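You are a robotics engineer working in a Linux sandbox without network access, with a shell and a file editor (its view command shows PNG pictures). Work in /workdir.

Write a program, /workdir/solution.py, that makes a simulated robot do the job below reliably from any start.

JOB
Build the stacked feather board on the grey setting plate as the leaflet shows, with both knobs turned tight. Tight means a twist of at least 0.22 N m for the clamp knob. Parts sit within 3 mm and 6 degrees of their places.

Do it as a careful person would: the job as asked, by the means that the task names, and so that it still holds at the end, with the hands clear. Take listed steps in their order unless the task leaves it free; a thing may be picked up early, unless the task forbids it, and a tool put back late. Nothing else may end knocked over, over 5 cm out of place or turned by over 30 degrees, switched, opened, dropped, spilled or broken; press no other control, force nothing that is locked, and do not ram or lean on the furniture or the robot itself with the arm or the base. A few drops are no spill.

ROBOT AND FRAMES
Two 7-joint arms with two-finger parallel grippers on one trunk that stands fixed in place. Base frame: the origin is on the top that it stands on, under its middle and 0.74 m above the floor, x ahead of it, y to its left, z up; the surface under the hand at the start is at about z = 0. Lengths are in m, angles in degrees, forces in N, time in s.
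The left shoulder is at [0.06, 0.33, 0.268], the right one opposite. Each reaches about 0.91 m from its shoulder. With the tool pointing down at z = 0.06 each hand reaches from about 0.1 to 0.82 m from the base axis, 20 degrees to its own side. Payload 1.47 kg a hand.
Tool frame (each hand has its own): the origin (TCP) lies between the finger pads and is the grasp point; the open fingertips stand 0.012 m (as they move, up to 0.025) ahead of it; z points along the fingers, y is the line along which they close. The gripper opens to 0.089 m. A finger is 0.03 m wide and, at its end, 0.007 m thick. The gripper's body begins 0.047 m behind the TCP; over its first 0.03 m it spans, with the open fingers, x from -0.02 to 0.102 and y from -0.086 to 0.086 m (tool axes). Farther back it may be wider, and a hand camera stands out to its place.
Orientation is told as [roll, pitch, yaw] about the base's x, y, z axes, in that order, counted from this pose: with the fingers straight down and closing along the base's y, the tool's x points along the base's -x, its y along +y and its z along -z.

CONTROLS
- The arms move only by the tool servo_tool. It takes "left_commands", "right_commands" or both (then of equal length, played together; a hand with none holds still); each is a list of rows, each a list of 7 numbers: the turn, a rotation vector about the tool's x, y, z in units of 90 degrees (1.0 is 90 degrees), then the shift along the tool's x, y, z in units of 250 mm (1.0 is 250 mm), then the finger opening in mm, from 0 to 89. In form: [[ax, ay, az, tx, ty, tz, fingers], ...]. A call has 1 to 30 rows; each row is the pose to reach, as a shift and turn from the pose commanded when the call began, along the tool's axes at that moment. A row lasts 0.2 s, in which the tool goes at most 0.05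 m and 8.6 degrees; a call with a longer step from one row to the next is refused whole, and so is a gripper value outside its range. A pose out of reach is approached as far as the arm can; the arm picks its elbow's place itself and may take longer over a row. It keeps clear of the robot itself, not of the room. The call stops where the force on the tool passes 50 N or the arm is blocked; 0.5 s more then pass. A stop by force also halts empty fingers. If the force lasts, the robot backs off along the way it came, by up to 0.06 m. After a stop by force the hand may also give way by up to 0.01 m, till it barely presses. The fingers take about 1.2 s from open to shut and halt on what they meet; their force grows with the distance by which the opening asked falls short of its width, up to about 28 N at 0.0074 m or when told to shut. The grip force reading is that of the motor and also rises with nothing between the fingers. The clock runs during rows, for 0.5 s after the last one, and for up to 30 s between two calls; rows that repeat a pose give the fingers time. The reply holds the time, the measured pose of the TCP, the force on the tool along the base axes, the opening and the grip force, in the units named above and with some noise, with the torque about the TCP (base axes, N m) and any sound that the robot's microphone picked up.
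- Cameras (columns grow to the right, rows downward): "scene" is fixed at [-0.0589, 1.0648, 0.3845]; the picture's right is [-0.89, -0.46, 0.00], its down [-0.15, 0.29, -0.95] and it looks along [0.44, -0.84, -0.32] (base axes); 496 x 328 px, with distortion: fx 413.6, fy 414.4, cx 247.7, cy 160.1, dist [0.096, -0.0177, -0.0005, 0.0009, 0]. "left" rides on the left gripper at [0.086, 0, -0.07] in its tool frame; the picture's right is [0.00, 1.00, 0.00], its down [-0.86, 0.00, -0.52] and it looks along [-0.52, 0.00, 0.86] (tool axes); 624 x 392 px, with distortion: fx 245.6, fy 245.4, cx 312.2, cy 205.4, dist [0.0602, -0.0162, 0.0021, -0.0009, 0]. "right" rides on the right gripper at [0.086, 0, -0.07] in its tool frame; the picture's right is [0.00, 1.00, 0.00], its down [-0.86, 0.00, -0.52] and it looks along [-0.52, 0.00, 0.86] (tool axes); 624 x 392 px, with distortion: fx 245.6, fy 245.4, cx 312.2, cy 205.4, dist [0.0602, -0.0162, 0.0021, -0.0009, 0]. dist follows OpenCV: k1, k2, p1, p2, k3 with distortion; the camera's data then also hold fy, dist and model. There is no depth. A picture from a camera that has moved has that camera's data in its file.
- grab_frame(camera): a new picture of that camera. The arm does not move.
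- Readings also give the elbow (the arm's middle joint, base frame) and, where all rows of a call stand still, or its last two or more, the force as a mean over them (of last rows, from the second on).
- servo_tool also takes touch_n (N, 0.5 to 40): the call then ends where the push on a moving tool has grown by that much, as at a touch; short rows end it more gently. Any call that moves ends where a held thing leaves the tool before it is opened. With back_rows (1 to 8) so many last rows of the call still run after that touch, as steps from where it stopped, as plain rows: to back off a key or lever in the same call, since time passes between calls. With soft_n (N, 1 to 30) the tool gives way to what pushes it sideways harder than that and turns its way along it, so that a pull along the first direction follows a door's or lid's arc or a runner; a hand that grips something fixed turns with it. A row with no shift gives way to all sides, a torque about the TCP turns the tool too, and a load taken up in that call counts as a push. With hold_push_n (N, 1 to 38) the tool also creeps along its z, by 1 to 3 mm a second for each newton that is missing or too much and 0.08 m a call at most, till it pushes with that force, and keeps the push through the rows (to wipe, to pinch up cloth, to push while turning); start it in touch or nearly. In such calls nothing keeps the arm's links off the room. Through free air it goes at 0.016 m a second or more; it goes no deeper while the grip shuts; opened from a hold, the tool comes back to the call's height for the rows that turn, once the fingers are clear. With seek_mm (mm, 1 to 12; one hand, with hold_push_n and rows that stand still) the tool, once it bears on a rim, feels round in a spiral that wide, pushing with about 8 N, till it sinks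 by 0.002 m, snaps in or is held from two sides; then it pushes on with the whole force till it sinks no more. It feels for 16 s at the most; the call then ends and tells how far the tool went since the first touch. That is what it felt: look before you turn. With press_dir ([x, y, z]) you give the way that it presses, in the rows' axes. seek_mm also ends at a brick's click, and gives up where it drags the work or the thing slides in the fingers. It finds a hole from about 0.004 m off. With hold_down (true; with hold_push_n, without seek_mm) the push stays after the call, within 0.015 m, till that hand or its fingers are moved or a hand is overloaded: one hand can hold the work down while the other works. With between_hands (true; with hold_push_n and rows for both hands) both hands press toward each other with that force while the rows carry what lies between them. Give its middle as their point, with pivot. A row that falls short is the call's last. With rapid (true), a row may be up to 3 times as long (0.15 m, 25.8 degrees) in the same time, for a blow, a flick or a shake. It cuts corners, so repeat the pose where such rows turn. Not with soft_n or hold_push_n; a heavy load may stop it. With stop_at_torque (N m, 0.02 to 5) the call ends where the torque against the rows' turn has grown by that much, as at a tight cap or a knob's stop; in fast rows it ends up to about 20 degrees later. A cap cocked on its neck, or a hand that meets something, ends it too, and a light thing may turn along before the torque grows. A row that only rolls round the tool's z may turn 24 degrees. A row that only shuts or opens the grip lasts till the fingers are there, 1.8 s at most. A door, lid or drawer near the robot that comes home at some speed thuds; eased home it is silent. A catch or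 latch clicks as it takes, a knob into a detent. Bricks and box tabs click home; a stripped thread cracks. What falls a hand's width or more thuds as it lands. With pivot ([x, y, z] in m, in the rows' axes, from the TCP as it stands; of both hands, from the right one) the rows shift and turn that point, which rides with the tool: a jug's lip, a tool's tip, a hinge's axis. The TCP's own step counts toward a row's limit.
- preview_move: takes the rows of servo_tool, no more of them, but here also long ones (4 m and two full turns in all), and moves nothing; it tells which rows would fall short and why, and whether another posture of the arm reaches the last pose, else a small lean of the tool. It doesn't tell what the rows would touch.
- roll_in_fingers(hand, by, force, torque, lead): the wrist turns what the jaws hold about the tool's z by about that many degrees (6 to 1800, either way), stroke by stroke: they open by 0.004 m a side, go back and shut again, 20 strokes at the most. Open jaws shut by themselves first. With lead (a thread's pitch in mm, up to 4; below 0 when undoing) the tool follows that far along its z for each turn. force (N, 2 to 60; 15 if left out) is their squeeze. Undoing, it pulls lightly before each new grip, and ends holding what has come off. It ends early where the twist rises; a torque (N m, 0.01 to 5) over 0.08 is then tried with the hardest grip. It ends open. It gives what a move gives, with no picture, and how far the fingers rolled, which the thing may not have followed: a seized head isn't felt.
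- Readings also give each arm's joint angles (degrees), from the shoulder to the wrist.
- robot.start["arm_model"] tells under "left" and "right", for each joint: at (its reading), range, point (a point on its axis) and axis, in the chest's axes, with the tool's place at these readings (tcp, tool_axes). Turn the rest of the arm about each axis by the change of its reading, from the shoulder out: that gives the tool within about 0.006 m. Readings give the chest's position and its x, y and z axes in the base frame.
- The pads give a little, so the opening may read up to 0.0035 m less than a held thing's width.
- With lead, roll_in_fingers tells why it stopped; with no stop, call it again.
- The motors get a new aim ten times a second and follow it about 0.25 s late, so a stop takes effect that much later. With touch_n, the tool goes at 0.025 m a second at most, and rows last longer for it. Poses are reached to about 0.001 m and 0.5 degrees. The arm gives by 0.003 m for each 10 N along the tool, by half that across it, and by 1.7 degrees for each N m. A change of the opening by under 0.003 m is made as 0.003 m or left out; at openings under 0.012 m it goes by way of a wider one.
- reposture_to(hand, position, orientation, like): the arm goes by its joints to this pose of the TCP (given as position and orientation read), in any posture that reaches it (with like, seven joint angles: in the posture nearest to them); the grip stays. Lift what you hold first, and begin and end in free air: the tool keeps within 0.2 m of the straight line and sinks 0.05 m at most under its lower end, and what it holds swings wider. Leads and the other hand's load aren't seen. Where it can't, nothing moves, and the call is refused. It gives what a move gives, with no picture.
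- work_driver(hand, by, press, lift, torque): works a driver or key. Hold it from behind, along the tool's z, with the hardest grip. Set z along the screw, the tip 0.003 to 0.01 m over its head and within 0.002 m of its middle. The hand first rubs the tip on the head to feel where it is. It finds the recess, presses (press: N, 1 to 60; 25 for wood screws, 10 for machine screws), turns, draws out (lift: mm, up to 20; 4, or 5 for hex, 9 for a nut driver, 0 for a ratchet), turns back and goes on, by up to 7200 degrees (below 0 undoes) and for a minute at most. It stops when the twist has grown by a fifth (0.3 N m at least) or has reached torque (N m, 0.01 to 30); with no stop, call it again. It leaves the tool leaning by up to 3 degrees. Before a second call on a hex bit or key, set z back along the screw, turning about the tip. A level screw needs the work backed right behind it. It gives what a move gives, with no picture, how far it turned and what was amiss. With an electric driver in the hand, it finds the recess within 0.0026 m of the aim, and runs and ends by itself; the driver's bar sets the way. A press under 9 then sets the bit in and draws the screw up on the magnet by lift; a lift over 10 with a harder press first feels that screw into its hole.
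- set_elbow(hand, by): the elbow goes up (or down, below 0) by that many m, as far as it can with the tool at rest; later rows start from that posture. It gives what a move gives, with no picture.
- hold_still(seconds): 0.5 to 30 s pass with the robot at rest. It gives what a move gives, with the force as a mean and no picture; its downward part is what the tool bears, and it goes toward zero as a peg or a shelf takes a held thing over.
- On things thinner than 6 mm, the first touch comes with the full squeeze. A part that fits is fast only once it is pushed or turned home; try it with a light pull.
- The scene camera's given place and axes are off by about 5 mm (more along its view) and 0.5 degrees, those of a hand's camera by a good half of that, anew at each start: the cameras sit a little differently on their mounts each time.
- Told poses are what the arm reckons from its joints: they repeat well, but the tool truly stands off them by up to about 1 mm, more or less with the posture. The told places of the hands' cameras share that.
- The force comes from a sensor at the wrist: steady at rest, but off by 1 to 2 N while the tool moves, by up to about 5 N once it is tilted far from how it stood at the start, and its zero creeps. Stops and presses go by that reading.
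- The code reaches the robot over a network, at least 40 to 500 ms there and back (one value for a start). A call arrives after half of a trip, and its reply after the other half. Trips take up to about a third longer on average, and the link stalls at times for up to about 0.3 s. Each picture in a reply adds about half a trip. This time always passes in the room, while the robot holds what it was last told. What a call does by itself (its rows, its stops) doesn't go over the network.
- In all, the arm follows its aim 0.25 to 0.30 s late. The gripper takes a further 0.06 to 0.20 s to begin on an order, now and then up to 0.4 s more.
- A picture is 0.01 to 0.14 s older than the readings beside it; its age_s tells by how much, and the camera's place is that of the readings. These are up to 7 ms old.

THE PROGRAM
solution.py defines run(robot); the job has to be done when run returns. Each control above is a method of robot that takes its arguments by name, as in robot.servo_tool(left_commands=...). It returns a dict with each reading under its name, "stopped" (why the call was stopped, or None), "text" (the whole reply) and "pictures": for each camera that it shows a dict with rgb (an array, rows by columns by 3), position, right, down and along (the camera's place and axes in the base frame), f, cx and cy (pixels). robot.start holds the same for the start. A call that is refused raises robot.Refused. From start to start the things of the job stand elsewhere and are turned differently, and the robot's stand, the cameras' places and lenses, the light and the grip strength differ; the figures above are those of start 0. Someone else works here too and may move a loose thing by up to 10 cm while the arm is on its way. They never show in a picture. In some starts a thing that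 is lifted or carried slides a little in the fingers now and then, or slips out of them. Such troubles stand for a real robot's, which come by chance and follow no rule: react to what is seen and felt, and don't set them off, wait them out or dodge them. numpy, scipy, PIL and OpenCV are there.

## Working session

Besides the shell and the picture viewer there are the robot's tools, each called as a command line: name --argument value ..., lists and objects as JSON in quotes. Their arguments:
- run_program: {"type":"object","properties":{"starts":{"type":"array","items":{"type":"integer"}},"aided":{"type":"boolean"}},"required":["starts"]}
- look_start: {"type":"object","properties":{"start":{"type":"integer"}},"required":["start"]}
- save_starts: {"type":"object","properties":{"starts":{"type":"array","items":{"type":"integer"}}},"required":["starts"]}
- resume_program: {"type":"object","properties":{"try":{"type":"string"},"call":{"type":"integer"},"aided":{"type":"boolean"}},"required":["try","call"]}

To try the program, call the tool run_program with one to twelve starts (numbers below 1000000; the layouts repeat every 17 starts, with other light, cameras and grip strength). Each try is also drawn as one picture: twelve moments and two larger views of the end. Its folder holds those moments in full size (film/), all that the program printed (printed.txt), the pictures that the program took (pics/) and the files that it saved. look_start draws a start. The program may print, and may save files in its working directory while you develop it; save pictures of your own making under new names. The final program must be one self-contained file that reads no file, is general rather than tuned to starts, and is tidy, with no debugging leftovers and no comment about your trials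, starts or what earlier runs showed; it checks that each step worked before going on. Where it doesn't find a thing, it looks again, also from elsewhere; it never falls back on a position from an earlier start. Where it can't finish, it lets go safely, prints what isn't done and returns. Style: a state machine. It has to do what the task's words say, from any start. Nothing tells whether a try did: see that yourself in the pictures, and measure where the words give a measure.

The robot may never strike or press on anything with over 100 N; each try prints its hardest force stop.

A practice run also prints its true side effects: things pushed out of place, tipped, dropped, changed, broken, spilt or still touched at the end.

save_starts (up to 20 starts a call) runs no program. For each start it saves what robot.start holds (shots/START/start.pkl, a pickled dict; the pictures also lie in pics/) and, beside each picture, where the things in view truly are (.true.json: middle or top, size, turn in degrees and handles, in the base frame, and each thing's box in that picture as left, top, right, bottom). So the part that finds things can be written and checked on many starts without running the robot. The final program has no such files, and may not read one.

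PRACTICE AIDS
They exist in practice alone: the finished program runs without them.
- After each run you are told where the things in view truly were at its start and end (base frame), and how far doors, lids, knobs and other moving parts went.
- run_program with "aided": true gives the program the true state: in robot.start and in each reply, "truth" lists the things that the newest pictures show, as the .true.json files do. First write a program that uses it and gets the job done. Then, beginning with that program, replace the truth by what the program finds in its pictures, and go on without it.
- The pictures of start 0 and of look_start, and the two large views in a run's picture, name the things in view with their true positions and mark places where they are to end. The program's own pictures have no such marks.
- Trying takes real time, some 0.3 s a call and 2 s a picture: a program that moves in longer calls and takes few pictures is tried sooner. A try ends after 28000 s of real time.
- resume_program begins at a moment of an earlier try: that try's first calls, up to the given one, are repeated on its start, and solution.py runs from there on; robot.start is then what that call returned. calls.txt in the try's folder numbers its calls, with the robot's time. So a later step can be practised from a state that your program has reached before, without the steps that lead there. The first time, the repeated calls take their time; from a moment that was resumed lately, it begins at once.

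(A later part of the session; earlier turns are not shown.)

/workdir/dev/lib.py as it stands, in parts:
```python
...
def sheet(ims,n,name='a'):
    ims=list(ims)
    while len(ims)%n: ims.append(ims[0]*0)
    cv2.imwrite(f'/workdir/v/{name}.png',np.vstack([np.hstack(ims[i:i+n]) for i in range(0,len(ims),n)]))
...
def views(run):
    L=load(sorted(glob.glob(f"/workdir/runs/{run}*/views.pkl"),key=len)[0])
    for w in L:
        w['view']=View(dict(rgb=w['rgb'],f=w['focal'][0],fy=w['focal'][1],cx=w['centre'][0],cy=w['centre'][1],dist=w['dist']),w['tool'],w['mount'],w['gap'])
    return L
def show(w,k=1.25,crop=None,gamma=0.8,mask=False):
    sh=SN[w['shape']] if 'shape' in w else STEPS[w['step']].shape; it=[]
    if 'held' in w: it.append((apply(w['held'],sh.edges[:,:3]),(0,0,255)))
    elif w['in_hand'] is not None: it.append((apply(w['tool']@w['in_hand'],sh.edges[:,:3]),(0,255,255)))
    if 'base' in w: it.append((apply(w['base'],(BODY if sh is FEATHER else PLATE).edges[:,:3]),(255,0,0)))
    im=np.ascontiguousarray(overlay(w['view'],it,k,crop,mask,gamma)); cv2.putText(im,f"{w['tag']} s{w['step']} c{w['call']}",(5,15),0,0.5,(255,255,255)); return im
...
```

run_program --starts '[38,39,40,41,42,43,44,45,46,47,48,49]' --aided true

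```text
start 38: the program ran to its end; ended at 1266 s after 773 calls; force stops 0; side effects: none; picture: runs/036_start38/film.png
truly, at the start (base frame, m): mitre bar middle [0.438, 0.093, 0.045], turned -88.0 degrees; feather board body middle [0.207, 0.284, 0.01], turned 89.0 degrees; feather middle [0.492, -0.025, 0.008], turned -2.0 degrees; feather middle [0.237, -0.124, 0.008], turned -57.0 degrees; feather middle [0.211, -0.205, 0.008], turned 53.0 degrees; feather board body middle [0.38, 0.385, 0.01], turned 67.0 degrees; feather middle [0.497, 0.087, 0.008], turned 171.0 degrees; feather middle [0.292, -0.36, 0.008], turned -10.0 degrees; feather middle [0.427, -0.349, 0.008], turned -103.0 degrees; feather middle [0.295, -0.216, 0.008], turned -126.0 degrees; feather middle [0.327, -0.114, 0.008], turned -107.0 degrees; spacer middle [0.545, -0.306, 0.014], turned -5.0 degrees; spacer middle [0.362, -0.221, 0.014], turned 114.0 degrees; clamp knob middle [0.461, -0.112, 0.013], turned 70.0 degrees; clamp knob middle [0.486, -0.233, 0.013], turned -30.0 degrees; feather board leaflet middle [0.644, 0.12, 0.133], turned -90.0 degrees
truly, at the end (base frame, m): mitre bar middle [0.35, 0.12, 0.053], turned -90.0 degrees; feather board body middle [0.341, 0.12, 0.075], turned -90.0 degrees; feather middle [0.092, 0.011, 0.008], turned -56.0 degrees; feather board body middle [0.343, 0.12, 0.028], turned -90.0 degrees; feather middle [0.289, 0.184, 0.029], turned -91.0 degrees; feather middle [0.289, 0.152, 0.029], turned -91.0 degrees; spacer middle [0.35, 0.199, 0.051], turned 55.0 degrees; handle knob middle [0.33, -0.523, 0.076], turned -90.0 degrees; pusher handle middle [0.33, -0.62, 0.092], turned -90.0 degrees; riser middle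 [0.33, -0.62, 0.041], turned -90.0 degrees; pusher sole middle [0.33, -0.62, 0.039], turned -90.0 degrees; leg middle [0.348, -0.62, 0.022], turned 90.0 degrees; handle knob middle [0.33, -0.719, 0.076], turned -90.0 degrees; leg middle [0.332, -0.886, 0.022], turned -87.0 degrees; pusher leaflet middle [0.634, -0.6, 0.133], turned -90.0 degrees

start 39: the program ran to its end; ended at 1186 s after 766 calls; force stops 0; side effects: none; picture: runs/036_start39/film.png
truly, at the start (base frame, m): mitre bar middle [0.459, 0.478, 0.045], turned -93.0 degrees; feather board body middle [0.2, 0.742, 0.01], turned -53.0 degrees; feather middle [0.121, 0.465, 0.008], turned -122.0 degrees; feather middle [0.265, 0.216, 0.008], turned -87.0 degrees; feather middle [0.346, 0.116, 0.008], turned -137.0 degrees; feather middle [0.202, 0.362, 0.008], turned -2.0 degrees; feather board body middle [0.539, 0.783, 0.01], turned -19.0 degrees; feather middle [0.205, 0.045, 0.008], turned -29.0 degrees; feather middle [0.374, 0.243, 0.008], turned 179.0 degrees; feather middle [0.464, 0.124, 0.008], turned 97.0 degrees; feather middle [0.54, 0.172, 0.008], turned -154.0 degrees; feather middle [0.469, 0.3, 0.008], turned -89.0 degrees; spacer middle [0.499, 0.617, 0.014], turned -9.0 degrees; spacer middle [0.3, 0.31, 0.014], turned 46.0 degrees; clamp knob middle [0.516, 0.045, 0.013], turned 60.0 degrees; clamp knob middle [0.284, 0.009, 0.013], turned -81.0 degrees
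truly, at the end (base frame, m): mitre bar middle [0.35, 0.47, 0.053], turned 90.0 degrees; feather board body middle [0.343, 0.469, 0.028], turned -90.0 degrees; feather middle [0.289, 0.501, 0.076], turned -90.0 degrees; feather middle [0.289, 0.533, 0.076], turned -90.0 degrees; feather middle [0.289, 0.501, 0.029], turned -91.0 degrees; feather middle [0.29, 0.437, 0.076], turned -91.0 degrees; feather middle [0.29, 0.405, 0.076], turned -91.0 degrees; feather board body middle [0.343, 0.469, 0.074], turned -90.0 degrees; feather middle [0.289, 0.405, 0.029], turned -91.0 degrees; feather middle [0.289, 0.437, 0.029], turned -91.0 degrees; feather middle [0.289, 0.469, 0.076], turned -91.0 degrees; feather middle [0.289, 0.533, 0.029], turned -91.0 degrees; feather middle [0.289, 0.469, 0.029], turned -91.0 degrees; spacer middle [0.35, 0.547, 0.051], turned 76.0 degrees; clamp knob middle [0.35, 0.391, 0.096], turned -79.0 degrees; clamp knob middle [0.351, 0.547, 0.096], turned -13.0 degrees

start 40: the program ran to its end; ended at 1587 s after 972 calls; force stops 0; side effects: none; picture: runs/036_start40/film.png
truly, at the start (base frame, m): mitre bar middle [0.425, 0.271, 0.045], turned -100.0 degrees; feather board body middle [0.153, 0.487, 0.01], turned -89.0 degrees; feather middle [0.246, -0.027, 0.008], turned -52.0 degrees; feather middle [0.136, 0.143, 0.008], turned 115.0 degrees; feather middle [0.184, -0.096, 0.008], turned -89.0 degrees; feather middle [0.265, 0.055, 0.008], turned -176.0 degrees; feather middle [0.546, -0.08, 0.008], turned -93.0 degrees; feather board body middle [0.361, 0.497, 0.01], turned 106.0 degrees; feather middle [0.168, 0.293, 0.008], turned -50.0 degrees; feather middle [0.142, 0.077, 0.008], turned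 -2.0 degrees; feather middle [0.381, -0.007, 0.008], turned -175.0 degrees; feather middle [0.266, -0.111, 0.008], turned -150.0 degrees; feather middle [0.325, -0.224, 0.008], turned 34.0 degrees; spacer middle [0.424, 0.119, 0.014], turned 169.0 degrees; clamp knob middle [0.367, 0.084, 0.013], turned -35.0 degrees; clamp knob middle [0.368, -0.145, 0.013], turned -39.0 degrees
truly, at the end (base frame, m): mitre bar middle [0.3, 0.22, 0.053], turned 90.0 degrees; feather board body middle [0.294, 0.22, 0.075], turned -90.0 degrees; feather middle [0.24, 0.22, 0.029], turned -90.0 degrees; feather middle [0.24, 0.221, 0.076], turned -91.0 degrees; feather middle [-0.062, 0.079, 0.008], turned 175.0 degrees; feather middle [0.24, 0.252, 0.029], turned -91.0 degrees; feather middle [0.24, 0.285, 0.076], turned -91.0 degrees; feather board body middle [0.294, 0.221, 0.028], turned -90.0 degrees; feather middle [0.239, 0.188, 0.076], turned -91.0 degrees; feather middle [0.24, 0.156, 0.029], turned -91.0 degrees; feather middle [0.24, 0.188, 0.029], turned -91.0 degrees; feather middle [0.24, 0.284, 0.029], turned -91.0 degrees; feather middle [0.24, 0.252, 0.076], turned -91.0 degrees; spacer middle [0.3, 0.299, 0.051], turned 173.0 degrees; clamp knob middle [0.368, -0.145, 0.013], turned -39.0 degrees; handle knob middle [0.28, -0.423, 0.076], turned -90.0 degrees

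start 41: the program ran to its end; ended at 2475 s after 1188 calls; force stops 0; side effects: none; picture: runs/036_start41/film.png
truly, at the start (base frame, m): mitre bar middle [0.489, 0.125, 0.045], turned -84.0 degrees; feather board body middle [0.264, 0.364, 0.01], turned -91.0 degrees; feather middle [0.173, 0.087, 0.008], turned 98.0 degrees; feather middle [0.288, -0.166, 0.008], turned 32.0 degrees; feather middle [0.24, -0.063, 0.008], turned 42.0 degrees; feather middle [0.546, -0.328, 0.008], turned -157.0 degrees; feather middle [0.328, -0.261, 0.008], turned 109.0 degrees; feather board body middle [0.421, 0.406, 0.01], turned -105.0 degrees; feather middle [0.435, -0.249, 0.008], turned -58.0 degrees; feather middle [0.494, -0.141, 0.008], turned -41.0 degrees; feather middle [0.35, -0.093, 0.008], turned 103.0 degrees; feather middle [0.478, -0.022, 0.008], turned -15.0 degrees; feather middle [0.527, -0.25, 0.008], turned -49.0 degrees; spacer middle [0.17, 0.018, 0.014], turned -114.0 degrees; spacer middle [0.157, -0.161, 0.014], turned 149.0 degrees; clamp knob middle [0.397, -0.16, 0.013], turned 17.0 degrees
truly, at the end (base frame, m): mitre bar middle [0.35, 0.12, 0.053], turned -90.0 degrees; feather board body middle [0.343, 0.12, 0.074], turned -90.0 degrees; feather middle [0.29, 0.054, 0.029], turned -89.0 degrees; feather middle [0.291, 0.086, 0.029], turned -90.0 degrees; feather middle [0.29, 0.055, 0.076], turned -91.0 degrees; feather middle [0.29, 0.119, 0.076], turned -90.0 degrees; feather middle [0.29, 0.119, 0.029], turned -90.0 degrees; feather board body middle [0.344, 0.12, 0.028], turned -90.0 degrees; feather middle [0.29, 0.183, 0.029], turned -90.0 degrees; feather middle [0.29, 0.151, 0.029], turned -91.0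 degrees; feather middle [0.289, 0.183, 0.076], turned -90.0 degrees; feather middle [0.29, 0.151, 0.076], turned -90.0 degrees; feather middle [0.29, 0.087, 0.076], turned -90.0 degrees; spacer middle [0.351, 0.198, 0.051], turned 7.0 degrees; spacer middle [0.35, 0.042, 0.051], turned -84.0 degrees; clamp knob middle [0.35, 0.197, 0.096], turned -121.0 degrees

start 42: the program ran to its end; ended at 1016 s after 616 calls; force stops 0; side effects: none; picture: runs/036_start42/film.png
truly, at the start (base frame, m): mitre bar middle [0.451, -0.015, 0.045], turned -79.0 degrees; feather board body middle [0.187, 0.188, 0.01], turned -98.0 degrees; feather middle [0.238, -0.186, 0.008], turned -128.0 degrees; feather middle [0.351, -0.328, 0.008], turned -86.0 degrees; feather middle [0.461, -0.216, 0.008], turned -34.0 degrees; feather board body middle [0.377, 0.203, 0.01], turned -41.0 degrees; feather middle [0.518, -0.335, 0.008], turned -42.0 degrees; feather middle [0.279, -0.268, 0.008], turned 102.0 degrees; feather middle [0.189, -0.429, 0.008], turned 126.0 degrees; feather middle [0.3, -0.398, 0.008], turned -175.0 degrees; spacer middle [0.454, -0.482, 0.014], turned -156.0 degrees; spacer middle [0.512, 0.041, 0.014], turned 81.0 degrees; clamp knob middle [0.425, -0.291, 0.013], turned -14.0 degrees; clamp knob middle [0.191, -0.337, 0.013], turned -14.0 degrees; feather board leaflet middle [0.644, -0.03, 0.133], turned -90.0 degrees; handle knob middle [0.33, -0.673, 0.076], turned -90.0 degrees
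truly, at the end (base frame, m): mitre bar middle [0.35, -0.031, 0.053], turned -90.0 degrees; feather board body middle [0.342, -0.03, 0.075], turned -90.0 degrees; feather middle [0.288, 0.034, 0.076], turned -90.0 degrees; feather middle [0.288, 0.002, 0.076], turned -90.0 degrees; feather middle [0.289, -0.094, 0.03], turned -91.0 degrees; feather middle [0.292, 0.002, 0.029], turned -92.0 degrees; feather middle [0.291, -0.031, 0.029], turned -91.0 degrees; feather board body middle [0.345, -0.031, 0.028], turned -91.0 degrees; feather middle [0.257, 0.02, 0.008], turned -163.0 degrees; feather middle [0.291, -0.062, 0.029], turned -92.0 degrees; feather middle [0.288, -0.031, 0.076], turned -90.0 degrees; feather middle [0.288, -0.062, 0.076], turned -91.0 degrees; feather middle [0.292, 0.033, 0.031], turned -91.0 degrees; spacer middle [0.351, 0.047, 0.051], turned -100.0 degrees; spacer middle [0.35, -0.108, 0.051], turned -9.0 degrees; clamp knob middle [0.425, -0.291, 0.013], turned -14.0 degrees

start 43: the program ran to its end; ended at 1778 s after 1092 calls; force stops 0; side effects: none; picture: runs/036_start43/film.png
truly, at the start (base frame, m): mitre bar middle [0.457, 0.625, 0.045], turned -104.0 degrees; feather board body middle [0.119, 0.697, 0.01], turned -7.0 degrees; feather middle [0.224, 0.442, 0.008], turned 38.0 degrees; feather middle [0.325, 0.223, 0.008], turned -24.0 degrees; feather middle [0.098, 0.422, 0.008], turned -45.0 degrees; feather middle [0.302, 0.373, 0.008], turned 17.0 degrees; feather middle [0.141, 0.257, 0.008], turned 157.0 degrees; feather board body middle [0.412, 0.842, 0.01], turned -86.0 degrees; feather middle [0.501, 0.322, 0.008], turned 21.0 degrees; feather middle [0.398, 0.196, 0.008],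 turned -173.0 degrees; feather middle [0.408, 0.335, 0.008], turned 151.0 degrees; feather middle [0.241, 0.118, 0.008], turned 139.0 degrees; spacer middle [0.437, 0.418, 0.014], turned 41.0 degrees; spacer middle [0.492, 0.466, 0.014], turned -158.0 degrees; clamp knob middle [0.475, 0.218, 0.013], turned 9.0 degrees; clamp knob middle [0.586, 0.203, 0.013], turned 136.0 degrees
truly, at the end (base frame, m): mitre bar middle [0.351, 0.571, 0.053], turned -90.0 degrees; feather board body middle [0.344, 0.571, 0.075], turned -91.0 degrees; feather middle [0.291, 0.604, 0.076], turned -91.0 degrees; feather middle [0.291, 0.636, 0.076], turned -91.0 degrees; feather middle [0.291, 0.572, 0.076], turned -91.0 degrees; feather middle [0.291, 0.604, 0.029], turned -91.0 degrees; feather middle [0.29, 0.54, 0.076], turned -91.0 degrees; feather board body middle [0.345, 0.571, 0.028], turned -90.0 degrees; feather middle [0.291, 0.572, 0.029], turned -91.0 degrees; feather middle [0.291, 0.54, 0.029], turned -91.0 degrees; feather middle [0.291, 0.508, 0.029], turned -92.0 degrees; feather middle [0.109, 0.324, 0.008], turned -179.0 degrees; feather middle [0.292, 0.636, 0.029], turned -92.0 degrees; clamp knob middle [0.475, 0.218, 0.013], turned 9.0 degrees; clamp knob middle [0.586, 0.203, 0.013], turned 136.0 degrees; handle knob middle [0.33, -0.073, 0.076], turned -90.0 degrees

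start 44: the program ran to its end; ended at 1740 s after 903 calls; force stops 0; side effects: none; picture: runs/036_start44/film.png
truly, at the start (base frame, m): mitre bar middle [0.447, 0.592, 0.045], turned -88.0 degrees; feather board body middle [0.154, 0.808, 0.01], turned -102.0 degrees; feather middle [0.372, 0.345, 0.008], turned -22.0 degrees; feather middle [0.147, 0.598, 0.008], turned -100.0 degrees; feather middle [0.44, 0.289, 0.008], turned -116.0 degrees; feather middle [0.305, 0.222, 0.008], turned -23.0 degrees; feather middle [0.164, 0.483, 0.008], turned -155.0 degrees; feather board body middle [0.39, 0.837, 0.01], turned -105.0 degrees; feather middle [0.142, 0.267, 0.008], turned 178.0 degrees; feather middle [0.441, 0.113, 0.008], turned -109.0 degrees; feather middle [0.536, 0.175, 0.008], turned 78.0 degrees; feather middle [0.35, 0.095, 0.008], turned 175.0 degrees; feather middle [0.254, 0.355, 0.008], turned -103.0 degrees; spacer middle [0.222, 0.508, 0.014], turned 93.0 degrees; spacer middle [0.492, 0.643, 0.014], turned 178.0 degrees; clamp knob middle [0.483, 0.415, 0.013], turned 88.0 degrees
truly, at the end (base frame, m): mitre bar middle [0.35, 0.571, 0.053], turned 90.0 degrees; feather board body middle [0.343, 0.571, 0.074], turned -90.0 degrees; feather middle [0.29, 0.506, 0.076], turned -91.0 degrees; feather middle [0.289, 0.571, 0.029], turned -91.0 degrees; feather middle [0.29, 0.603, 0.029], turned -91.0 degrees; feather middle [0.289, 0.507, 0.029], turned -90.0 degrees; feather middle [0.289, 0.57, 0.076], turned -89.0 degrees; feather board body middle [0.343, 0.571, 0.028], turned -90.0 degrees; feather middle [0.29, 0.538, 0.076], turned -91.0 degrees; feather middle [0.289, 0.539, 0.029], turned -91.0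 degrees; feather middle [0.289, 0.634, 0.076], turned -89.0 degrees; feather middle [0.29, 0.635, 0.029], turned -91.0 degrees; feather middle [0.289, 0.602, 0.076], turned -90.0 degrees; spacer middle [0.35, 0.648, 0.051], turned 37.0 degrees; clamp knob middle [0.35, 0.65, 0.096], turned 97.0 degrees; clamp knob middle [0.351, 0.493, 0.096], turned 27.0 degrees

start 45: the program ran to its end; ended at 1650 s after 868 calls; force stops 0; side effects: none; picture: runs/036_start45/film.png
truly, at the start (base frame, m): mitre bar middle [0.456, 0.042, 0.045], turned -100.0 degrees; feather board body middle [0.261, 0.302, 0.01], turned 170.0 degrees; feather middle [0.115, 0.007, 0.008], turned 128.0 degrees; feather middle [0.392, -0.193, 0.008], turned -89.0 degrees; feather middle [0.226, 0.1, 0.008], turned -15.0 degrees; feather middle [0.359, -0.075, 0.008], turned 80.0 degrees; feather middle [0.346, -0.304, 0.008], turned -64.0 degrees; feather board body middle [0.514, 0.393, 0.01], turned -152.0 degrees; feather middle [0.275, -0.178, 0.008], turned 15.0 degrees; feather middle [0.569, -0.354, 0.008], turned -176.0 degrees; feather middle [0.505, -0.279, 0.008], turned -145.0 degrees; feather middle [0.241, -0.398, 0.008], turned -99.0 degrees; spacer middle [0.22, -0.027, 0.014], turned 91.0 degrees; clamp knob middle [0.346, -0.374, 0.013], turned -52.0 degrees; clamp knob middle [0.438, -0.127, 0.013], turned -142.0 degrees; feather board leaflet middle [0.626, 0.059, 0.133], turned -83.0 degrees
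truly, at the end (base frame, m): mitre bar middle [0.35, 0.07, 0.053], turned -90.0 degrees; feather board body middle [0.343, 0.07, 0.028], turned -90.0 degrees; feather middle [0.289, 0.037, 0.076], turned -91.0 degrees; feather middle [0.29, 0.069, 0.029], turned -90.0 degrees; feather middle [0.289, 0.037, 0.029], turned -90.0 degrees; feather middle [0.289, 0.101, 0.076], turned -91.0 degrees; feather middle [0.289, 0.005, 0.029], turned -90.0 degrees; feather board body middle [0.343, 0.069, 0.074], turned -90.0 degrees; feather middle [0.289, 0.069, 0.076], turned -91.0 degrees; feather middle [0.289, 0.133, 0.076], turned -91.0 degrees; feather middle [0.289, 0.102, 0.029], turned -91.0 degrees; feather middle [0.29, 0.134, 0.029], turned -91.0 degrees; feather middle [0.289, 0.005, 0.076], turned -91.0 degrees; spacer middle [0.35, -0.008, 0.051], turned -143.0 degrees; spacer middle [0.35, 0.147, 0.051], turned 38.0 degrees; clamp knob middle [0.349, -0.007, 0.096], turned 133.0 degrees

start 46: the program ran to its end; ended at 1156 s after 706 calls; force stops 0; side effects: none; picture: runs/036_start46/film.png
truly, at the start (base frame, m): mitre bar middle [0.392, 0.234, 0.045], turned -87.0 degrees; feather board body middle [0.213, 0.482, 0.01], turned -124.0 degrees; feather middle [0.074, 0.071, 0.008], turned 48.0 degrees; feather middle [0.376, -0.024, 0.008], turned 151.0 degrees; feather middle [0.125, -0.1, 0.008], turned -119.0 degrees; feather middle [0.23, -0.07, 0.008], turned 122.0 degrees; feather middle [0.179, -0.224, 0.008], turned 104.0 degrees; feather board body middle [0.401, 0.504, 0.01], turned -102.0 degrees; feather middle [0.403, -0.132, 0.008], turned 57.0 degrees; feather middle [0.269, 0.053, 0.008], turned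 138.0 degrees; feather middle [0.607, -0.053, 0.008], turned 103.0 degrees; feather middle [0.479, -0.063, 0.008], turned -153.0 degrees; feather middle [0.307, -0.14, 0.008], turned -139.0 degrees; spacer middle [0.178, 0.237, 0.014], turned -163.0 degrees; spacer middle [0.364, 0.045, 0.014], turned 46.0 degrees; clamp knob middle [0.455, 0.208, 0.013], turned -155.0 degrees
truly, at the end (base frame, m): mitre bar middle [0.3, 0.22, 0.053], turned -90.0 degrees; feather board body middle [0.294, 0.219, 0.074], turned -90.0 degrees; feather middle [0.24, 0.187, 0.076], turned -90.0 degrees; feather middle [0.241, 0.283, 0.076], turned -91.0 degrees; feather middle [0.24, 0.251, 0.029], turned -91.0 degrees; feather middle [0.24, 0.154, 0.029], turned -90.0 degrees; feather middle [0.24, 0.155, 0.076], turned -91.0 degrees; feather board body middle [0.294, 0.219, 0.028], turned -90.0 degrees; feather middle [0.24, 0.187, 0.029], turned -90.0 degrees; feather middle [0.24, 0.251, 0.076], turned -91.0 degrees; feather middle [0.24, 0.219, 0.076], turned -91.0 degrees; feather middle [0.24, 0.219, 0.029], turned -90.0 degrees; feather middle [0.239, 0.283, 0.029], turned -91.0 degrees; spacer middle [0.3, 0.141, 0.051], turned -70.0 degrees; spacer middle [0.3, 0.297, 0.051], turned 76.0 degrees; clamp knob middle [0.3, 0.143, 0.096], turned 95.0 degrees

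start 47: the program ran to its end; ended at 605 s after 288 calls; force stops 2, the hardest at 66 N; side effects: none; picture: runs/036_start47/film.png
truly, at the start (base frame, m): mitre bar middle [0.423, 0.236, 0.045], turned -102.0 degrees; feather board body middle [0.125, 0.485, 0.01], turned 10.0 degrees; feather middle [0.108, 0.152, 0.008], turned -64.0 degrees; feather middle [0.171, -0.02, 0.008], turned -107.0 degrees; feather middle [0.355, 0.058, 0.008], turned 122.0 degrees; feather middle [0.437, -0.247, 0.008], turned -105.0 degrees; feather board body middle [0.378, 0.497, 0.01], turned 178.0 degrees; feather middle [0.13, 0.051, 0.008], turned -42.0 degrees; feather middle [0.19, 0.213, 0.008], turned -125.0 degrees; feather middle [0.26, -0.034, 0.008], turned -4.0 degrees; feather middle [0.373, -0.149, 0.008], turned -115.0 degrees; feather middle [0.259, -0.218, 0.008], turned 57.0 degrees; spacer middle [0.428, 0.089, 0.014], turned -159.0 degrees; spacer middle [0.326, -0.005, 0.014], turned -128.0 degrees; clamp knob middle [0.338, -0.083, 0.013], turned -85.0 degrees; clamp knob middle [0.462, -0.114, 0.013], turned 178.0 degrees
truly, at the end (base frame, m): mitre bar middle [0.3, 0.22, 0.053], turned -90.0 degrees; feather board body middle [0.125, 0.485, 0.01], turned 10.0 degrees; feather middle [0.108, 0.152, 0.008], turned -64.0 degrees; feather middle [0.175, -0.22, 0.008], turned 75.0 degrees; feather middle [0.171, -0.02, 0.008], turned -107.0 degrees; feather middle [0.355, 0.058, 0.008], turned 122.0 degrees; feather middle [0.437, -0.247, 0.008], turned -105.0 degrees; feather board body middle [0.378, 0.497, 0.01], turned 178.0 degrees; feather middle [0.13, 0.051, 0.008], turned -42.0 degrees; feather middle [0.399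, 0.366, 0.008], turned 29.0 degrees; feather middle [0.26, -0.034, 0.008], turned -4.0 degrees; feather middle [0.373, -0.149, 0.008], turned -115.0 degrees; feather middle [0.259, -0.218, 0.008], turned 57.0 degrees; spacer middle [0.428, 0.089, 0.014], turned -159.0 degrees; spacer middle [0.326, -0.005, 0.014], turned -128.0 degrees; clamp knob middle [0.338, -0.083, 0.013], turned -85.0 degrees

start 48: the program ran to its end; ended at 1390 s after 727 calls; force stops 0; side effects: none; picture: runs/036_start48/film.png
truly, at the start (base frame, m): mitre bar middle [0.436, 0.296, 0.045], turned -93.0 degrees; feather board body middle [0.197, 0.519, 0.01], turned -65.0 degrees; feather middle [0.246, -0.092, 0.008], turned 5.0 degrees; feather middle [0.175, 0.228, 0.008], turned 9.0 degrees; feather middle [0.282, 0.03, 0.008], turned 170.0 degrees; feather middle [0.164, -0.161, 0.008], turned 179.0 degrees; feather middle [0.47, -0.002, 0.008], turned -68.0 degrees; feather board body middle [0.452, 0.563, 0.01], turned -87.0 degrees; feather middle [0.119, 0.07, 0.008], turned -138.0 degrees; feather middle [0.492, 0.116, 0.008], turned 84.0 degrees; feather middle [0.404, 0.003, 0.008], turned -12.0 degrees; feather middle [0.353, 0.079, 0.008], turned -161.0 degrees; spacer middle [0.369, -0.184, 0.014], turned 57.0 degrees; spacer middle [0.572, -0.073, 0.014], turned -154.0 degrees; clamp knob middle [0.492, 0.348, 0.013], turned 173.0 degrees; clamp knob middle [0.436, -0.195, 0.013], turned -24.0 degrees
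truly, at the end (base frame, m): mitre bar middle [0.35, 0.27, 0.053], turned 90.0 degrees; feather board body middle [0.344, 0.27, 0.074], turned -90.0 degrees; feather middle [0.289, 0.206, 0.029], turned -91.0 degrees; feather middle [0.29, 0.27, 0.076], turned -91.0 degrees; feather middle [0.29, 0.302, 0.076], turned -91.0 degrees; feather middle [0.29, 0.238, 0.076], turned -91.0 degrees; feather middle [0.289, 0.302, 0.029], turned -91.0 degrees; feather board body middle [0.343, 0.27, 0.028], turned -90.0 degrees; feather middle [0.29, 0.206, 0.076], turned -91.0 degrees; feather middle [0.289, 0.27, 0.029], turned -91.0 degrees; feather middle [0.29, 0.334, 0.076], turned -91.0 degrees; feather middle [0.289, 0.238, 0.029], turned -91.0 degrees; feather middle [0.289, 0.334, 0.029], turned -91.0 degrees; spacer middle [0.35, 0.192, 0.051], turned 78.0 degrees; spacer middle [0.35, 0.348, 0.051], turned -123.0 degrees; clamp knob middle [0.35, 0.349, 0.096], turned 133.0 degrees

start 49: the program ran to its end; ended at 2573 s after 1408 calls; force stops 0; side effects: fb feather is still touched; picture: runs/036_start49/film.png
truly, at the start (base frame, m): mitre bar middle [0.442, 0.211, 0.045], turned -96.0 degrees; feather board body middle [0.236, 0.507, 0.01], turned -146.0 degrees; feather middle [0.272, 0.043, 0.008], turned 16.0 degrees; feather middle [0.395, -0.238, 0.008], turned 22.0 degrees; feather middle [0.278, -0.063, 0.008], turned 143.0 degrees; feather middle [0.486, 0.032, 0.008], turned 102.0 degrees; feather middle [0.24, -0.166, 0.008], turned -116.0 degrees; feather board body middle [0.45, 0.438, 0.01], turned -104.0 degrees; feather middle [0.446, -0.15, 0.008], turned -54.0 degrees; feather middle [0.349, 0.008,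 0.008], turned 117.0 degrees; feather middle [0.198, 0.191, 0.008], turned 142.0 degrees; feather middle [0.601, -0.072, 0.008], turned 116.0 degrees; feather middle [0.245, -0.265, 0.008], turned 25.0 degrees; spacer middle [0.499, 0.097, 0.014], turned 68.0 degrees; spacer middle [0.181, 0.292, 0.014], turned 149.0 degrees; clamp knob middle [0.455, -0.054, 0.013], turned -52.0 degrees
truly, at the end (base frame, m): mitre bar middle [0.35, 0.221, 0.053], turned -90.0 degrees; feather board body middle [0.34, 0.222, 0.028], turned -92.0 degrees; feather middle [0.289, 0.287, 0.029], turned -93.0 degrees; feather middle [0.287, 0.256, 0.029], turned -93.0 degrees; feather middle [0.278, -0.065, 0.008], turned 142.0 degrees; feather middle [0.487, 0.031, 0.008], turned 101.0 degrees; feather middle [0.242, -0.166, 0.008], turned -117.0 degrees; feather board body middle [0.487, 0.36, 0.01], turned 90.0 degrees; feather middle [0.446, -0.15, 0.008], turned -55.0 degrees; feather middle [0.289, 0.22, 0.057], turned -91.0 degrees; feather middle [0.198, 0.191, 0.008], turned 142.0 degrees; feather middle [0.601, -0.071, 0.008], turned 116.0 degrees; feather middle [0.245, -0.265, 0.008], turned 25.0 degrees; spacer middle [0.499, 0.097, 0.014], turned 68.0 degrees; spacer middle [0.181, 0.292, 0.014], turned 149.0 degrees; clamp knob middle [0.455, -0.054, 0.013], turned -52.0 degrees
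```

```bash
cd /workdir; ./fl 036 | cut -c1-120; grep -H DROP runs/036_*/log.txt | sed 's/runs.036_//; s/.log.txt//; s/  */ /g' | cut -c1-80
```

```text
== 036_start38
  4x carry: test drop
  1x take: the feather has been moved
  1x No feather is to be found.
  1x Not done: feather, knob, knob
== 036_start39
  2x carry: test drop
  1x approach: the left arm has no clear route
  1x The feather board is built.
== 036_start40
  1x line_up: the mitre bar does not go in
  3x carry: test drop
  1x approach: the right arm could not bring the feather to its place
  1x set_down: the spacer does not stand where it was put
  1x No feather is to be found.
  1x Not done: feather, knob, knob
== 036_start41
  6x carry: test drop
  1x take: the spacer has been moved
  1x take: the feather is not between the fingers
  2x approach: the knob is not where it was
  1x take: the knob has been moved
  1x The feather board is built.
== 036_start42
  3x carry: test drop
  1x take: the feather is not between the fingers
  7x choose: no feather can be brought to its seat
  1x Not done: feather, knob, knob
== 036_start43
  5x carry: test drop
  3x line_up: the feather does not go in
  2x carry: the left arm was stopped (the held thing left the tool
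  2x take: the left hand was stopped (the held thing left the tool
  1x No feather is to be found.
  1x Not done: feather, knob, knob
== 036_start44
  2x carry: test drop
  2x set_down: the left hand fell short
  1x take: the feather is not between the fingers
  3x take: the feather is out of reach this way
  1x The feather board is built.
== 036_start45
  6x carry: test drop
  1x The feather board is built.
== 036_start46
  2x approach: the right arm could not bring the feather to its place
  1x take: the spacer has been moved
  1x take: the feather is out of reach this way
  1x The feather board is built.
== 036_start47
  1x check: the mitre bar is not in its seat
  3x approach: the mitre bar is not where it was
  1x examine: the left arm was stopped (the force on the tool passed its limit at 60 N (the readings are from after the 
  1x approach: the left arm was stopped (the force on the tool passed its limit at 66 N (the readings are from after the
  1x take: the mitre bar is not between the fingers
  1x No mitre bar is to be found.
  1x Not done: mitre bar, body, feather, feather, feather, feather, feather, spacer, spacer, body, feather, feather, fea
== 036_start48
  3x carry: test drop
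  1x The feather board is built.
== 036_start49
  1x carry: test drop
  17x line_up: the feather does not go in
  1x approach: the right arm has no clear route
  1x take: the feather has been moved
  2x line_up: the feather has slid in the fingers
  1x approach: the left arm has no clear route
start38:DROP body (0, 0) 0.02 [0.07 0.25 0.17]
start38:DROP spacer (0, -78.0) 0.49 [ 0.08 -0.12 0.21]
start38:DROP feather (1, 40.0) 0.19 [-0.01 -0.42 0.18]
start38:DROP feather (1, 72.0) 0.83 [-0.06 -0.08 0.17]
start39:DROP mitre bar (0, 0) 0.02 [0.12 0.03 0.17]
start39:DROP knob (1, -78.0) 0.18 [ 0.2 -0.31 0.18]
start40:DROP feather (0, -56.0) 0.74 [-0.05 -0.03 0.21]
start40:DROP spacer (0, 78.0) 0.50 [-0. -0.12 0.17]
start40:DROP feather (1, -56.0) 0.10 [0.18 0.2 0.18]
start41:DROP feather (0, 8.0) 0.09 [ 0.12 -0.14 0.18]
start41:DROP spacer (0, -78.0) 0.47 [-0.06 -0.03 0.17]
start41:DROP spacer (0, 78.0) 0.89 [ 0. -0.1 0.17]
start41:DROP feather (1, -56.0) 0.79 [-0.03 0.02 0.19]
start41:DROP knob (1, -78.0) 0.20 [ 0.08 -0.21 0.19]
start41:DROP knob (1, 78.0) 0.55 [-0.01 -0.11 0.18]
start42:DROP spacer (0, 78.0) 0.62 [ 0.08 -0.02 0.19]
start42:DROP body (1, 0) 0.44 [-0.02 0.12 0.16]
start42:DROP feather (1, 8.0) 0.66 [-0.09 -0.05 0.17]
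start43:DROP mitre bar (0, 0) 0.22 [0.1 0.07 0.17]
start43:DROP feather (0, 8.0) 0.96 [-0.05 0. 0.17]
start43:DROP spacer (0, -78.0) 0.42 [ 0.11 -0.02 0.17]
start43:DROP spacer (0, 78.0) 0.06 [ 0.11 -0.02 0.17]
start43:DROP feather (1, -24.0) 0.88 [-0.04 0. 0.17]
start44:DROP feather (0, 72.0) 0.13 [ 0.03 -0.21 0.17]
start44:DROP spacer (0, -78.0) 0.25 [0.12 0.08 0.17]
start45:DROP feather (0, 72.0) 0.22 [ 0.01 -0.31 0.18]
start45:DROP spacer (0, -78.0) 0.98 [0.01 0.08 0.17]
start45:DROP spacer (0, 78.0) 0.04 [ 0.1 -0.03 0.17]
start45:DROP body (1, 0) 0.30 [0.15 0.22 0.17]
start45:DROP knob (1, -78.0) 0.59 [ 0.11 -0.17 0.21]
start45:DROP knob (1, 78.0) 0.78 [ 0.03 -0.1 0.19]
start48:DROP spacer (0, -78.0) 0.69 [ 0.1 -0.05 0.2 ]
start48:DROP spacer (0, 78.0) 0.16 [ 0.09 -0.05 0.17]
start48:DROP knob (1, 78.0) 0.54 [ 0.1 -0.24 0.23]
start49:DROP body (0, 0) 0.77 [0.02 0.04 0.17]
```

```bash
cd /workdir; sed 's/  */ /g' runs/036_start47/log.txt | head -50 | cut -c1-170; cd dev; python - <<'E'
from lib import *
L=views('036_start47'); W=[w for w in L if w['tag'] in('check','recover','lineup')][:4]
sheet([show(w,1.0) for w in W],2)
E
```

```text
calibrated left 10 [ 88.46 0.25 -65.9 ] [285.41 219.62] -90.09 0.95
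calibrated right 6 [ 88.32 1.99 -72. ] [285.73 218.44] -90.18 0.96
{'mitre bar': 1, 'body': 2, 'feather': 10, 'spacer': 2, 'knob': 2}
[choose call 39 t 66]
 None feather [196. 200.] left [ 6. -44. 42. 155. 13. 86. 144.] gap 3 lean 28 28 
 close [-0.54 -0.32] -0.0 0.93 0.96
 gap 8.1 7.8 True [-0.29 0.11 -0.01]
 refused left [ 5. -45. 43. 155. 14. 87. 143.] [array([ -20., -13., -2., 142., 28., 65., -127.])]
 set down [0.31 0.39 0.09] True gap 8.1
[choose call 62 t 120]
 (0, 0) mitre bar [424. 236.] left [ 18. -13. -0. 141. 0. 52. -84.] gap 30 lean 0 0 
 close [-0.28 -0.16] -0.0 0.63 0.98
 gap 18.7 19 True [-0.07 0.04 -0.3 ]
 base [-0.03 -0.53 -0.44] 0.1 0.43 0.63 held [ 0.29 -0. ] 0.24 0.95
 enter (0, 0) [ 0.1 -0.34 -4.21] [0.3 0. 0. ] False
 level False [ 1.6 3.5 -0.8]
 check mitre bar [-2.76 0.27] 0.1 0.93 1.00
check: the mitre bar is not in its seat
[recover call 89 t 162]
[choose call 92 t 163]
 fallen []
[choose call 99 t 176]
[choose call 99 t 176]
 fallen []
[choose call 105 t 191]
 fallen []
[choose call 111 t 207]
 fallen []
[choose call 117 t 222]
 fallen []
[choose call 123 t 237]
 fallen [0.29]
[choose call 130 t 254]
 fallen []
[choose call 136 t 271]
 fallen [0.58]
[choose call 143 t 287]
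 fallen []
[choose call 149 t 304]
 fallen [0.25, 0.23, 0.25, 0.34]
[choose call 157 t 322]
 fallen []
[choose call 163 t 343]
 (0, 0) mitre bar [137. 821.] left [-78. 9. 0. 115. 0. 55. -78.] gap 39 lean 0 0 
 see mitre bar [0.14 0.82] d 6.0 seen 0.84 match 0.03
 see mitre bar [0.14 0.82] d 1.6 seen 0.76 match 0.04
 see mitre bar [0.13 0.93] d 0.2 seen 0.79 match 0.49
approach: the mitre bar is not where it was
[recover call 170 t 356]
 see mitre bar [0.14 0.91] d 1.5 seen 0.83 match 0.48
```

View /workdir/v/a.png

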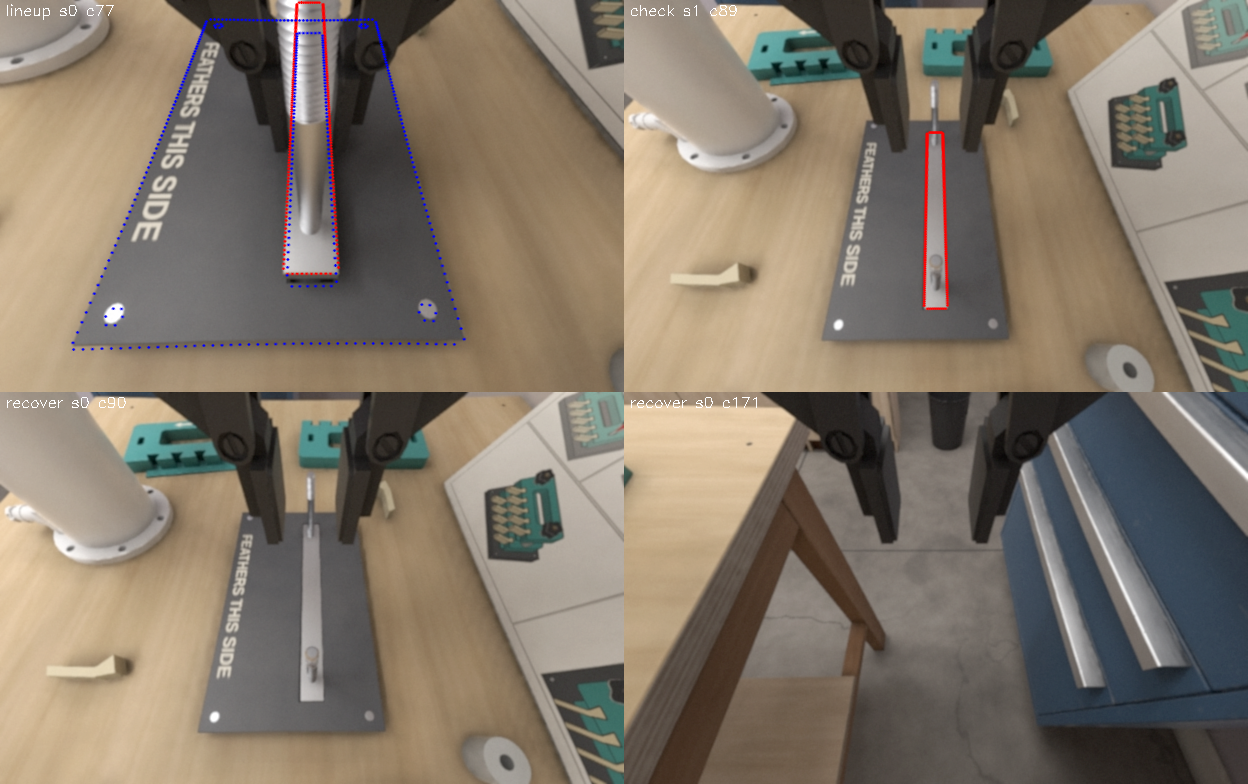

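```bash
cd /workdir; grep -h "check mitre" runs/03[3-6]_*/log.txt | sed 's/.*bar//; s/  */ /g' | tr '\n' ';'; echo; echo; grep -h "^calibrated" runs/03[56]_*/log.txt | awk '{print $2,$3,$4,$5,$6,$7}' | tr '\n' ';' | cut -c1-1500; echo; sed 's/  */ /g' runs/036_start40/log.txt | sed -n 1,45p | cut -c1-150
```

```text
 [ 0.01 -0.11] -0.0 0.96 1.00; [ 0.35 -0.24] -0.0 0.93 1.00; [-0.14 -0.18] 0.1 0.92 1.00; [ 0.09 -0.16] 0.0 0.93 1.00; [0.52 0.07] 0.1 0.93 1.00; [-0.03 -0.11] -0.1 0.92 1.00; [-0.37 -0.2 ] -0.1 0.95 1.00; [-0.6 0.08] 0.0 0.93 1.00; [-0.06 0.02] -0.0 0.96 1.00; [0.22 0.38] 0.0 0.95 1.00; [0.08 0.49] 0.0 0.97 1.00; [0.82 0.03] 0.1 0.93 1.00; [-0.14 -0.08] 0.1 0.93 1.00; [-0.14 -0.07] -0.1 0.93 0.97; [-0.09 0.21] 0.0 0.93 1.00; [0.21 0.07] 0.1 0.94 0.91; [-0.28 0.23] -0.1 0.92 1.00; [-0.03 0.14] 0.3 0.93 1.00; [ 0.08 -0.03] 0.0 0.97 1.00; [-0.13 0.16] 0.0 0.97 1.00; [0.54 0.08] 0.2 0.97 1.00; [0.17 0.23] -0.1 0.93 1.00; [0.01 0.02] -0.1 0.93 1.00; [-0.63 0.24] -0.1 0.95 1.00; [0.46 0.16] 0.0 0.92 1.00; [ 0.3 -0.07] 0.1 0.93 1.00; [-0.14 0.15] 0.1 0.91 1.00; [ 0.47 -0.24] -0.0 0.93 1.00; [-0.87 0.13] -0.0 0.93 1.00; [0.23 0.06] 0.0 0.97 1.00; [0.1 0.12] 0.2 0.95 1.00; [0.39 0.04] -0.1 0.92 1.00; [ 0.21 -0.03] 0.2 0.91 1.00; [-0.07 -0.17] -0.0 0.93 1.00; [0.11 0.1 ] -0.0 0.96 1.00; [0.54 0.17] -0.1 0.95 1.00; [0.57 0.3 ] 0.2 0.91 1.00; [-0.19 0.38] 0.1 0.92 1.00; [0.04 0.19] 0.1 0.93 1.00; [0.44 0.15] 0.1 0.94 1.00; [ 0.89 -0.09] -0.0 0.93 1.00; [0.27 0.13] -0.1 0.93 1.00; [-0.08 0.45] 0.1 0.93 1.00; [0.21 0.26] 0.1 0.93 1.00; [-2.76 0.27] 0.1 0.93 1.00; [-0.34 0.22] 0.1 0.97 1.00; [-0.11 -0.24] 0.1 0.94 1.00;

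left 10 [ 86.07 -0.58 -70.49];right 6 [ 85.22 1.35 -69.65];left 10 [ 86.39 2.64 -71.23];left 10 [ 89.02 3.31 -70.63];left 8 [ 88.55 0.46 -72.52];right 6 [ 90.19 -2.26 -72.01];left 10 [ 83.67 -2.18 -70.93];right 6 [ 89.21 0.99 -71.34];left 9 [ 88.54 1.23 -67.94];right 5 [ 87.89 1.29 -73.18];left 9 [ 86.04 -1.91 -69.4;right 5 [ 83.78 -1.14 -66.12];left 9 [ 83.33 3.81 -70.15];right 5 [ 85.24 0.59 -68.93];left 9 [ 84.53 -2.4 -74.21];right 5 [ 84.69 3.23 -69.3;left 10 [ 84.53 -2.22 -68.05];right 4 [ 85.58 -1.26 -70.55];left 9 [ 89.04 -1.71 -73.42];right 5 [ 88.18 1.34 -69.37];left 7 [ 86.55 0.29 -70.12];right 7 [ 82.37 -0.21 -70.58];left 9 [ 88.7 1.81 -76.39];right 5 [ 88.56 -0.2 -74.81];left 9 [ 88.4 2.9 -77.;left 10 [ 87.21 -3.22 -68.01];right 6 [ 86.88 -0.26 -68.99];left 9 [ 85.43 -0.91 -70.28];right 5 [ 89.36 -2.21 -77.35];left 7 [ 87.3 0.87 -72.;right 7 [ 84.74 -1. -69.96];left 10 [ 83.59 -1.31 -70.08];left 10 [ 88.39 0.93 -73.63];left 8 [ 85.93 -1.08 -68.25];right 6 [ 91.17 -3.81 -74.24];left 10 [ 84.73 2.55 -66.29];right 6 [ 91.25 -1.8 -76.2;left 10 [ 88.46 0.25 -65.9;right 6 [ 88.32 1.99 -72.;left 9 [ 88.52 -0.74 -74.54];right 5 [ 83.12 1.71 -65.1;left 9 [ 84.5 2.29 -66.47];right 5 [ 88.69 1.78 -76.98];

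calibrated left 10 [ 87.21 -3.22 -68.01] [285.33 220.36] -90.01 0.98
calibrated right 6 [ 86.88 -0.26 -68.99] [285.56 219.92] -90.08 0.98
{'mitre bar': 1, 'body': 2, 'feather': 10, 'spacer': 2, 'knob': 2}
[choose call 39 t 61]
 None feather [182. 295.] left [ 49. -46. -46. 158. -9. 94. -143.] gap 11 lean 40 40 
 refused left [-50. -12. -2. 117. -0. 74. 1.] [array([ -37., -104., 47., 177., 47., 106., -23.])]
 refused left [ -3. -27. 0. 136. 0. 71. 18.] [array([ -2., -27., 0., 136., 0., 71., 18.]), array([ -37., -104., 47., 177., 47., 106., -23.])]
 refused left [ 12. -27. 1. 135. 0. 71. 24.] [array([ -2., -27., 0., 136., 0., 71., 18.]), array([ 12., -27., 0., 136., 0., 71., 24.]), array([ -37., 
 refused left [ 12. -27. 1. 135. 0. 71. 24.] [array([ -29., -103., 46., 177., 47., 105., -65.])]
 refused left [ 30. -27. -0. 136. -0. 71. 9.] [array([ 29., -27., 0., 136., 0., 71., 9.]), array([ -29., -103., 46., 177., 47., 105., -65.])]
 refused left [ 19. -27. 0. 135. 0. 71. -19.] [array([ 29., -27., -0., 136., -0., 71., 8.]), array([ 19., -27., 0., 136., 0., 71., -19.]), array([ -29
 close [-0.07 -0.5 ] -0.4 0.97 0.84
 gap 8.1 7.8 True [0.05 0.21 0.29]
 set down [ 0.11 -0.1 0.49] False gap 8.1
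[choose call 68 t 117]
 (0, 0) mitre bar [426. 272.] left [ 13. -15. -0. 142. -0. 52. -87.] gap 19 lean 0 0 
 close [-0.13 -0.26] -0.0 0.77 0.99
 gap 18.9 19 True [ 0.14 -0.68 0.3 ]
 base [-0.29 -0.5 -0.46] 0.0 0.41 0.84 held [-1.54 -0.43] 0.21 0.70
 enter (0, 0) [ 0.36 0.02 -3.91] [ 0.5 -0.2 1. ] True
 base [-0.47 -0.54 -0.33] 0.1 0.40 0.83 held [-0.02 0.22] 0.22 0.82
 enter (0, 0) [ 0.21 -0.14 -3.41] [-0.3 -0.8 0.8] True
 base [-0.48 -0.4 -0.36] 0.1 0.41 0.86 held [-0.01 -0.1 ] 0.22 0.84
 enter (0, 0.5) [-0.01 0.18 -0.15] [ 1.3 -0.2 -0.2] True
 base [-0.43 -0.42 -0.68] 0.1 0.40 0.87 held [-0.57 -0.06] 0.22 0.67
 enter (0, -0.5) [-0.19 -0.04 -4.05] [ 0.5 -0.7 1.8] True
 base [-0.59 -0.42 -0.43] 0.0 0.41 0.87 held [0.86 0.03] 0.22 0.98
 enter (0, 1) [ 0.73 -0.49 -1. ] [ 0.4 -0.1 1.2] True
 base [-0.59 -0.52 -0.34] 0.1 0.41 0.88 held [0.34 0.19] 0.22 0.98
 enter (0, -1) [-0.49 -0.42 -0.15] [0.3 0. 0.4] True
line_up: the mitre bar does not go in
[recover call 120 t 186]
 set down [-0.26 -0.68 3.4 ] True gap 18.9
[choose call 130 t 200]
 (0, 0) mitre bar [426. 272.] left [ 5. -15. -0. 142. -0. 52. 85.] gap 12 lean 0 0 
 close [-0.53 0.17] 0.1 0.78 0.95
 gap 18.9 19 True [-0.44 -0.72 0. ]
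 base [-0.65 -0.39 -0.33] 0.0 0.41 0.88 held [ 0.15 -0.28] 0.21 1.00
 enter (0, 0) [-0.19 0.14 -4.19] [0.2 0.3 0.1] False
 level False [ 1.2 0.2 -0.4]
 check mitre bar [-0.19 0.38] 0.1 0.92 1.00
[choose call 156 t 240]
 (0, 0) body [354. 496.] left [-31. -30. 0. 155. 0. 55. 75.] gap 40 lean 0 0 
 close [-0.35 -0.34] -0.1 0.78 0.84
 gap 22.0 22 True [-0.39 -0.72 -0.26]
```

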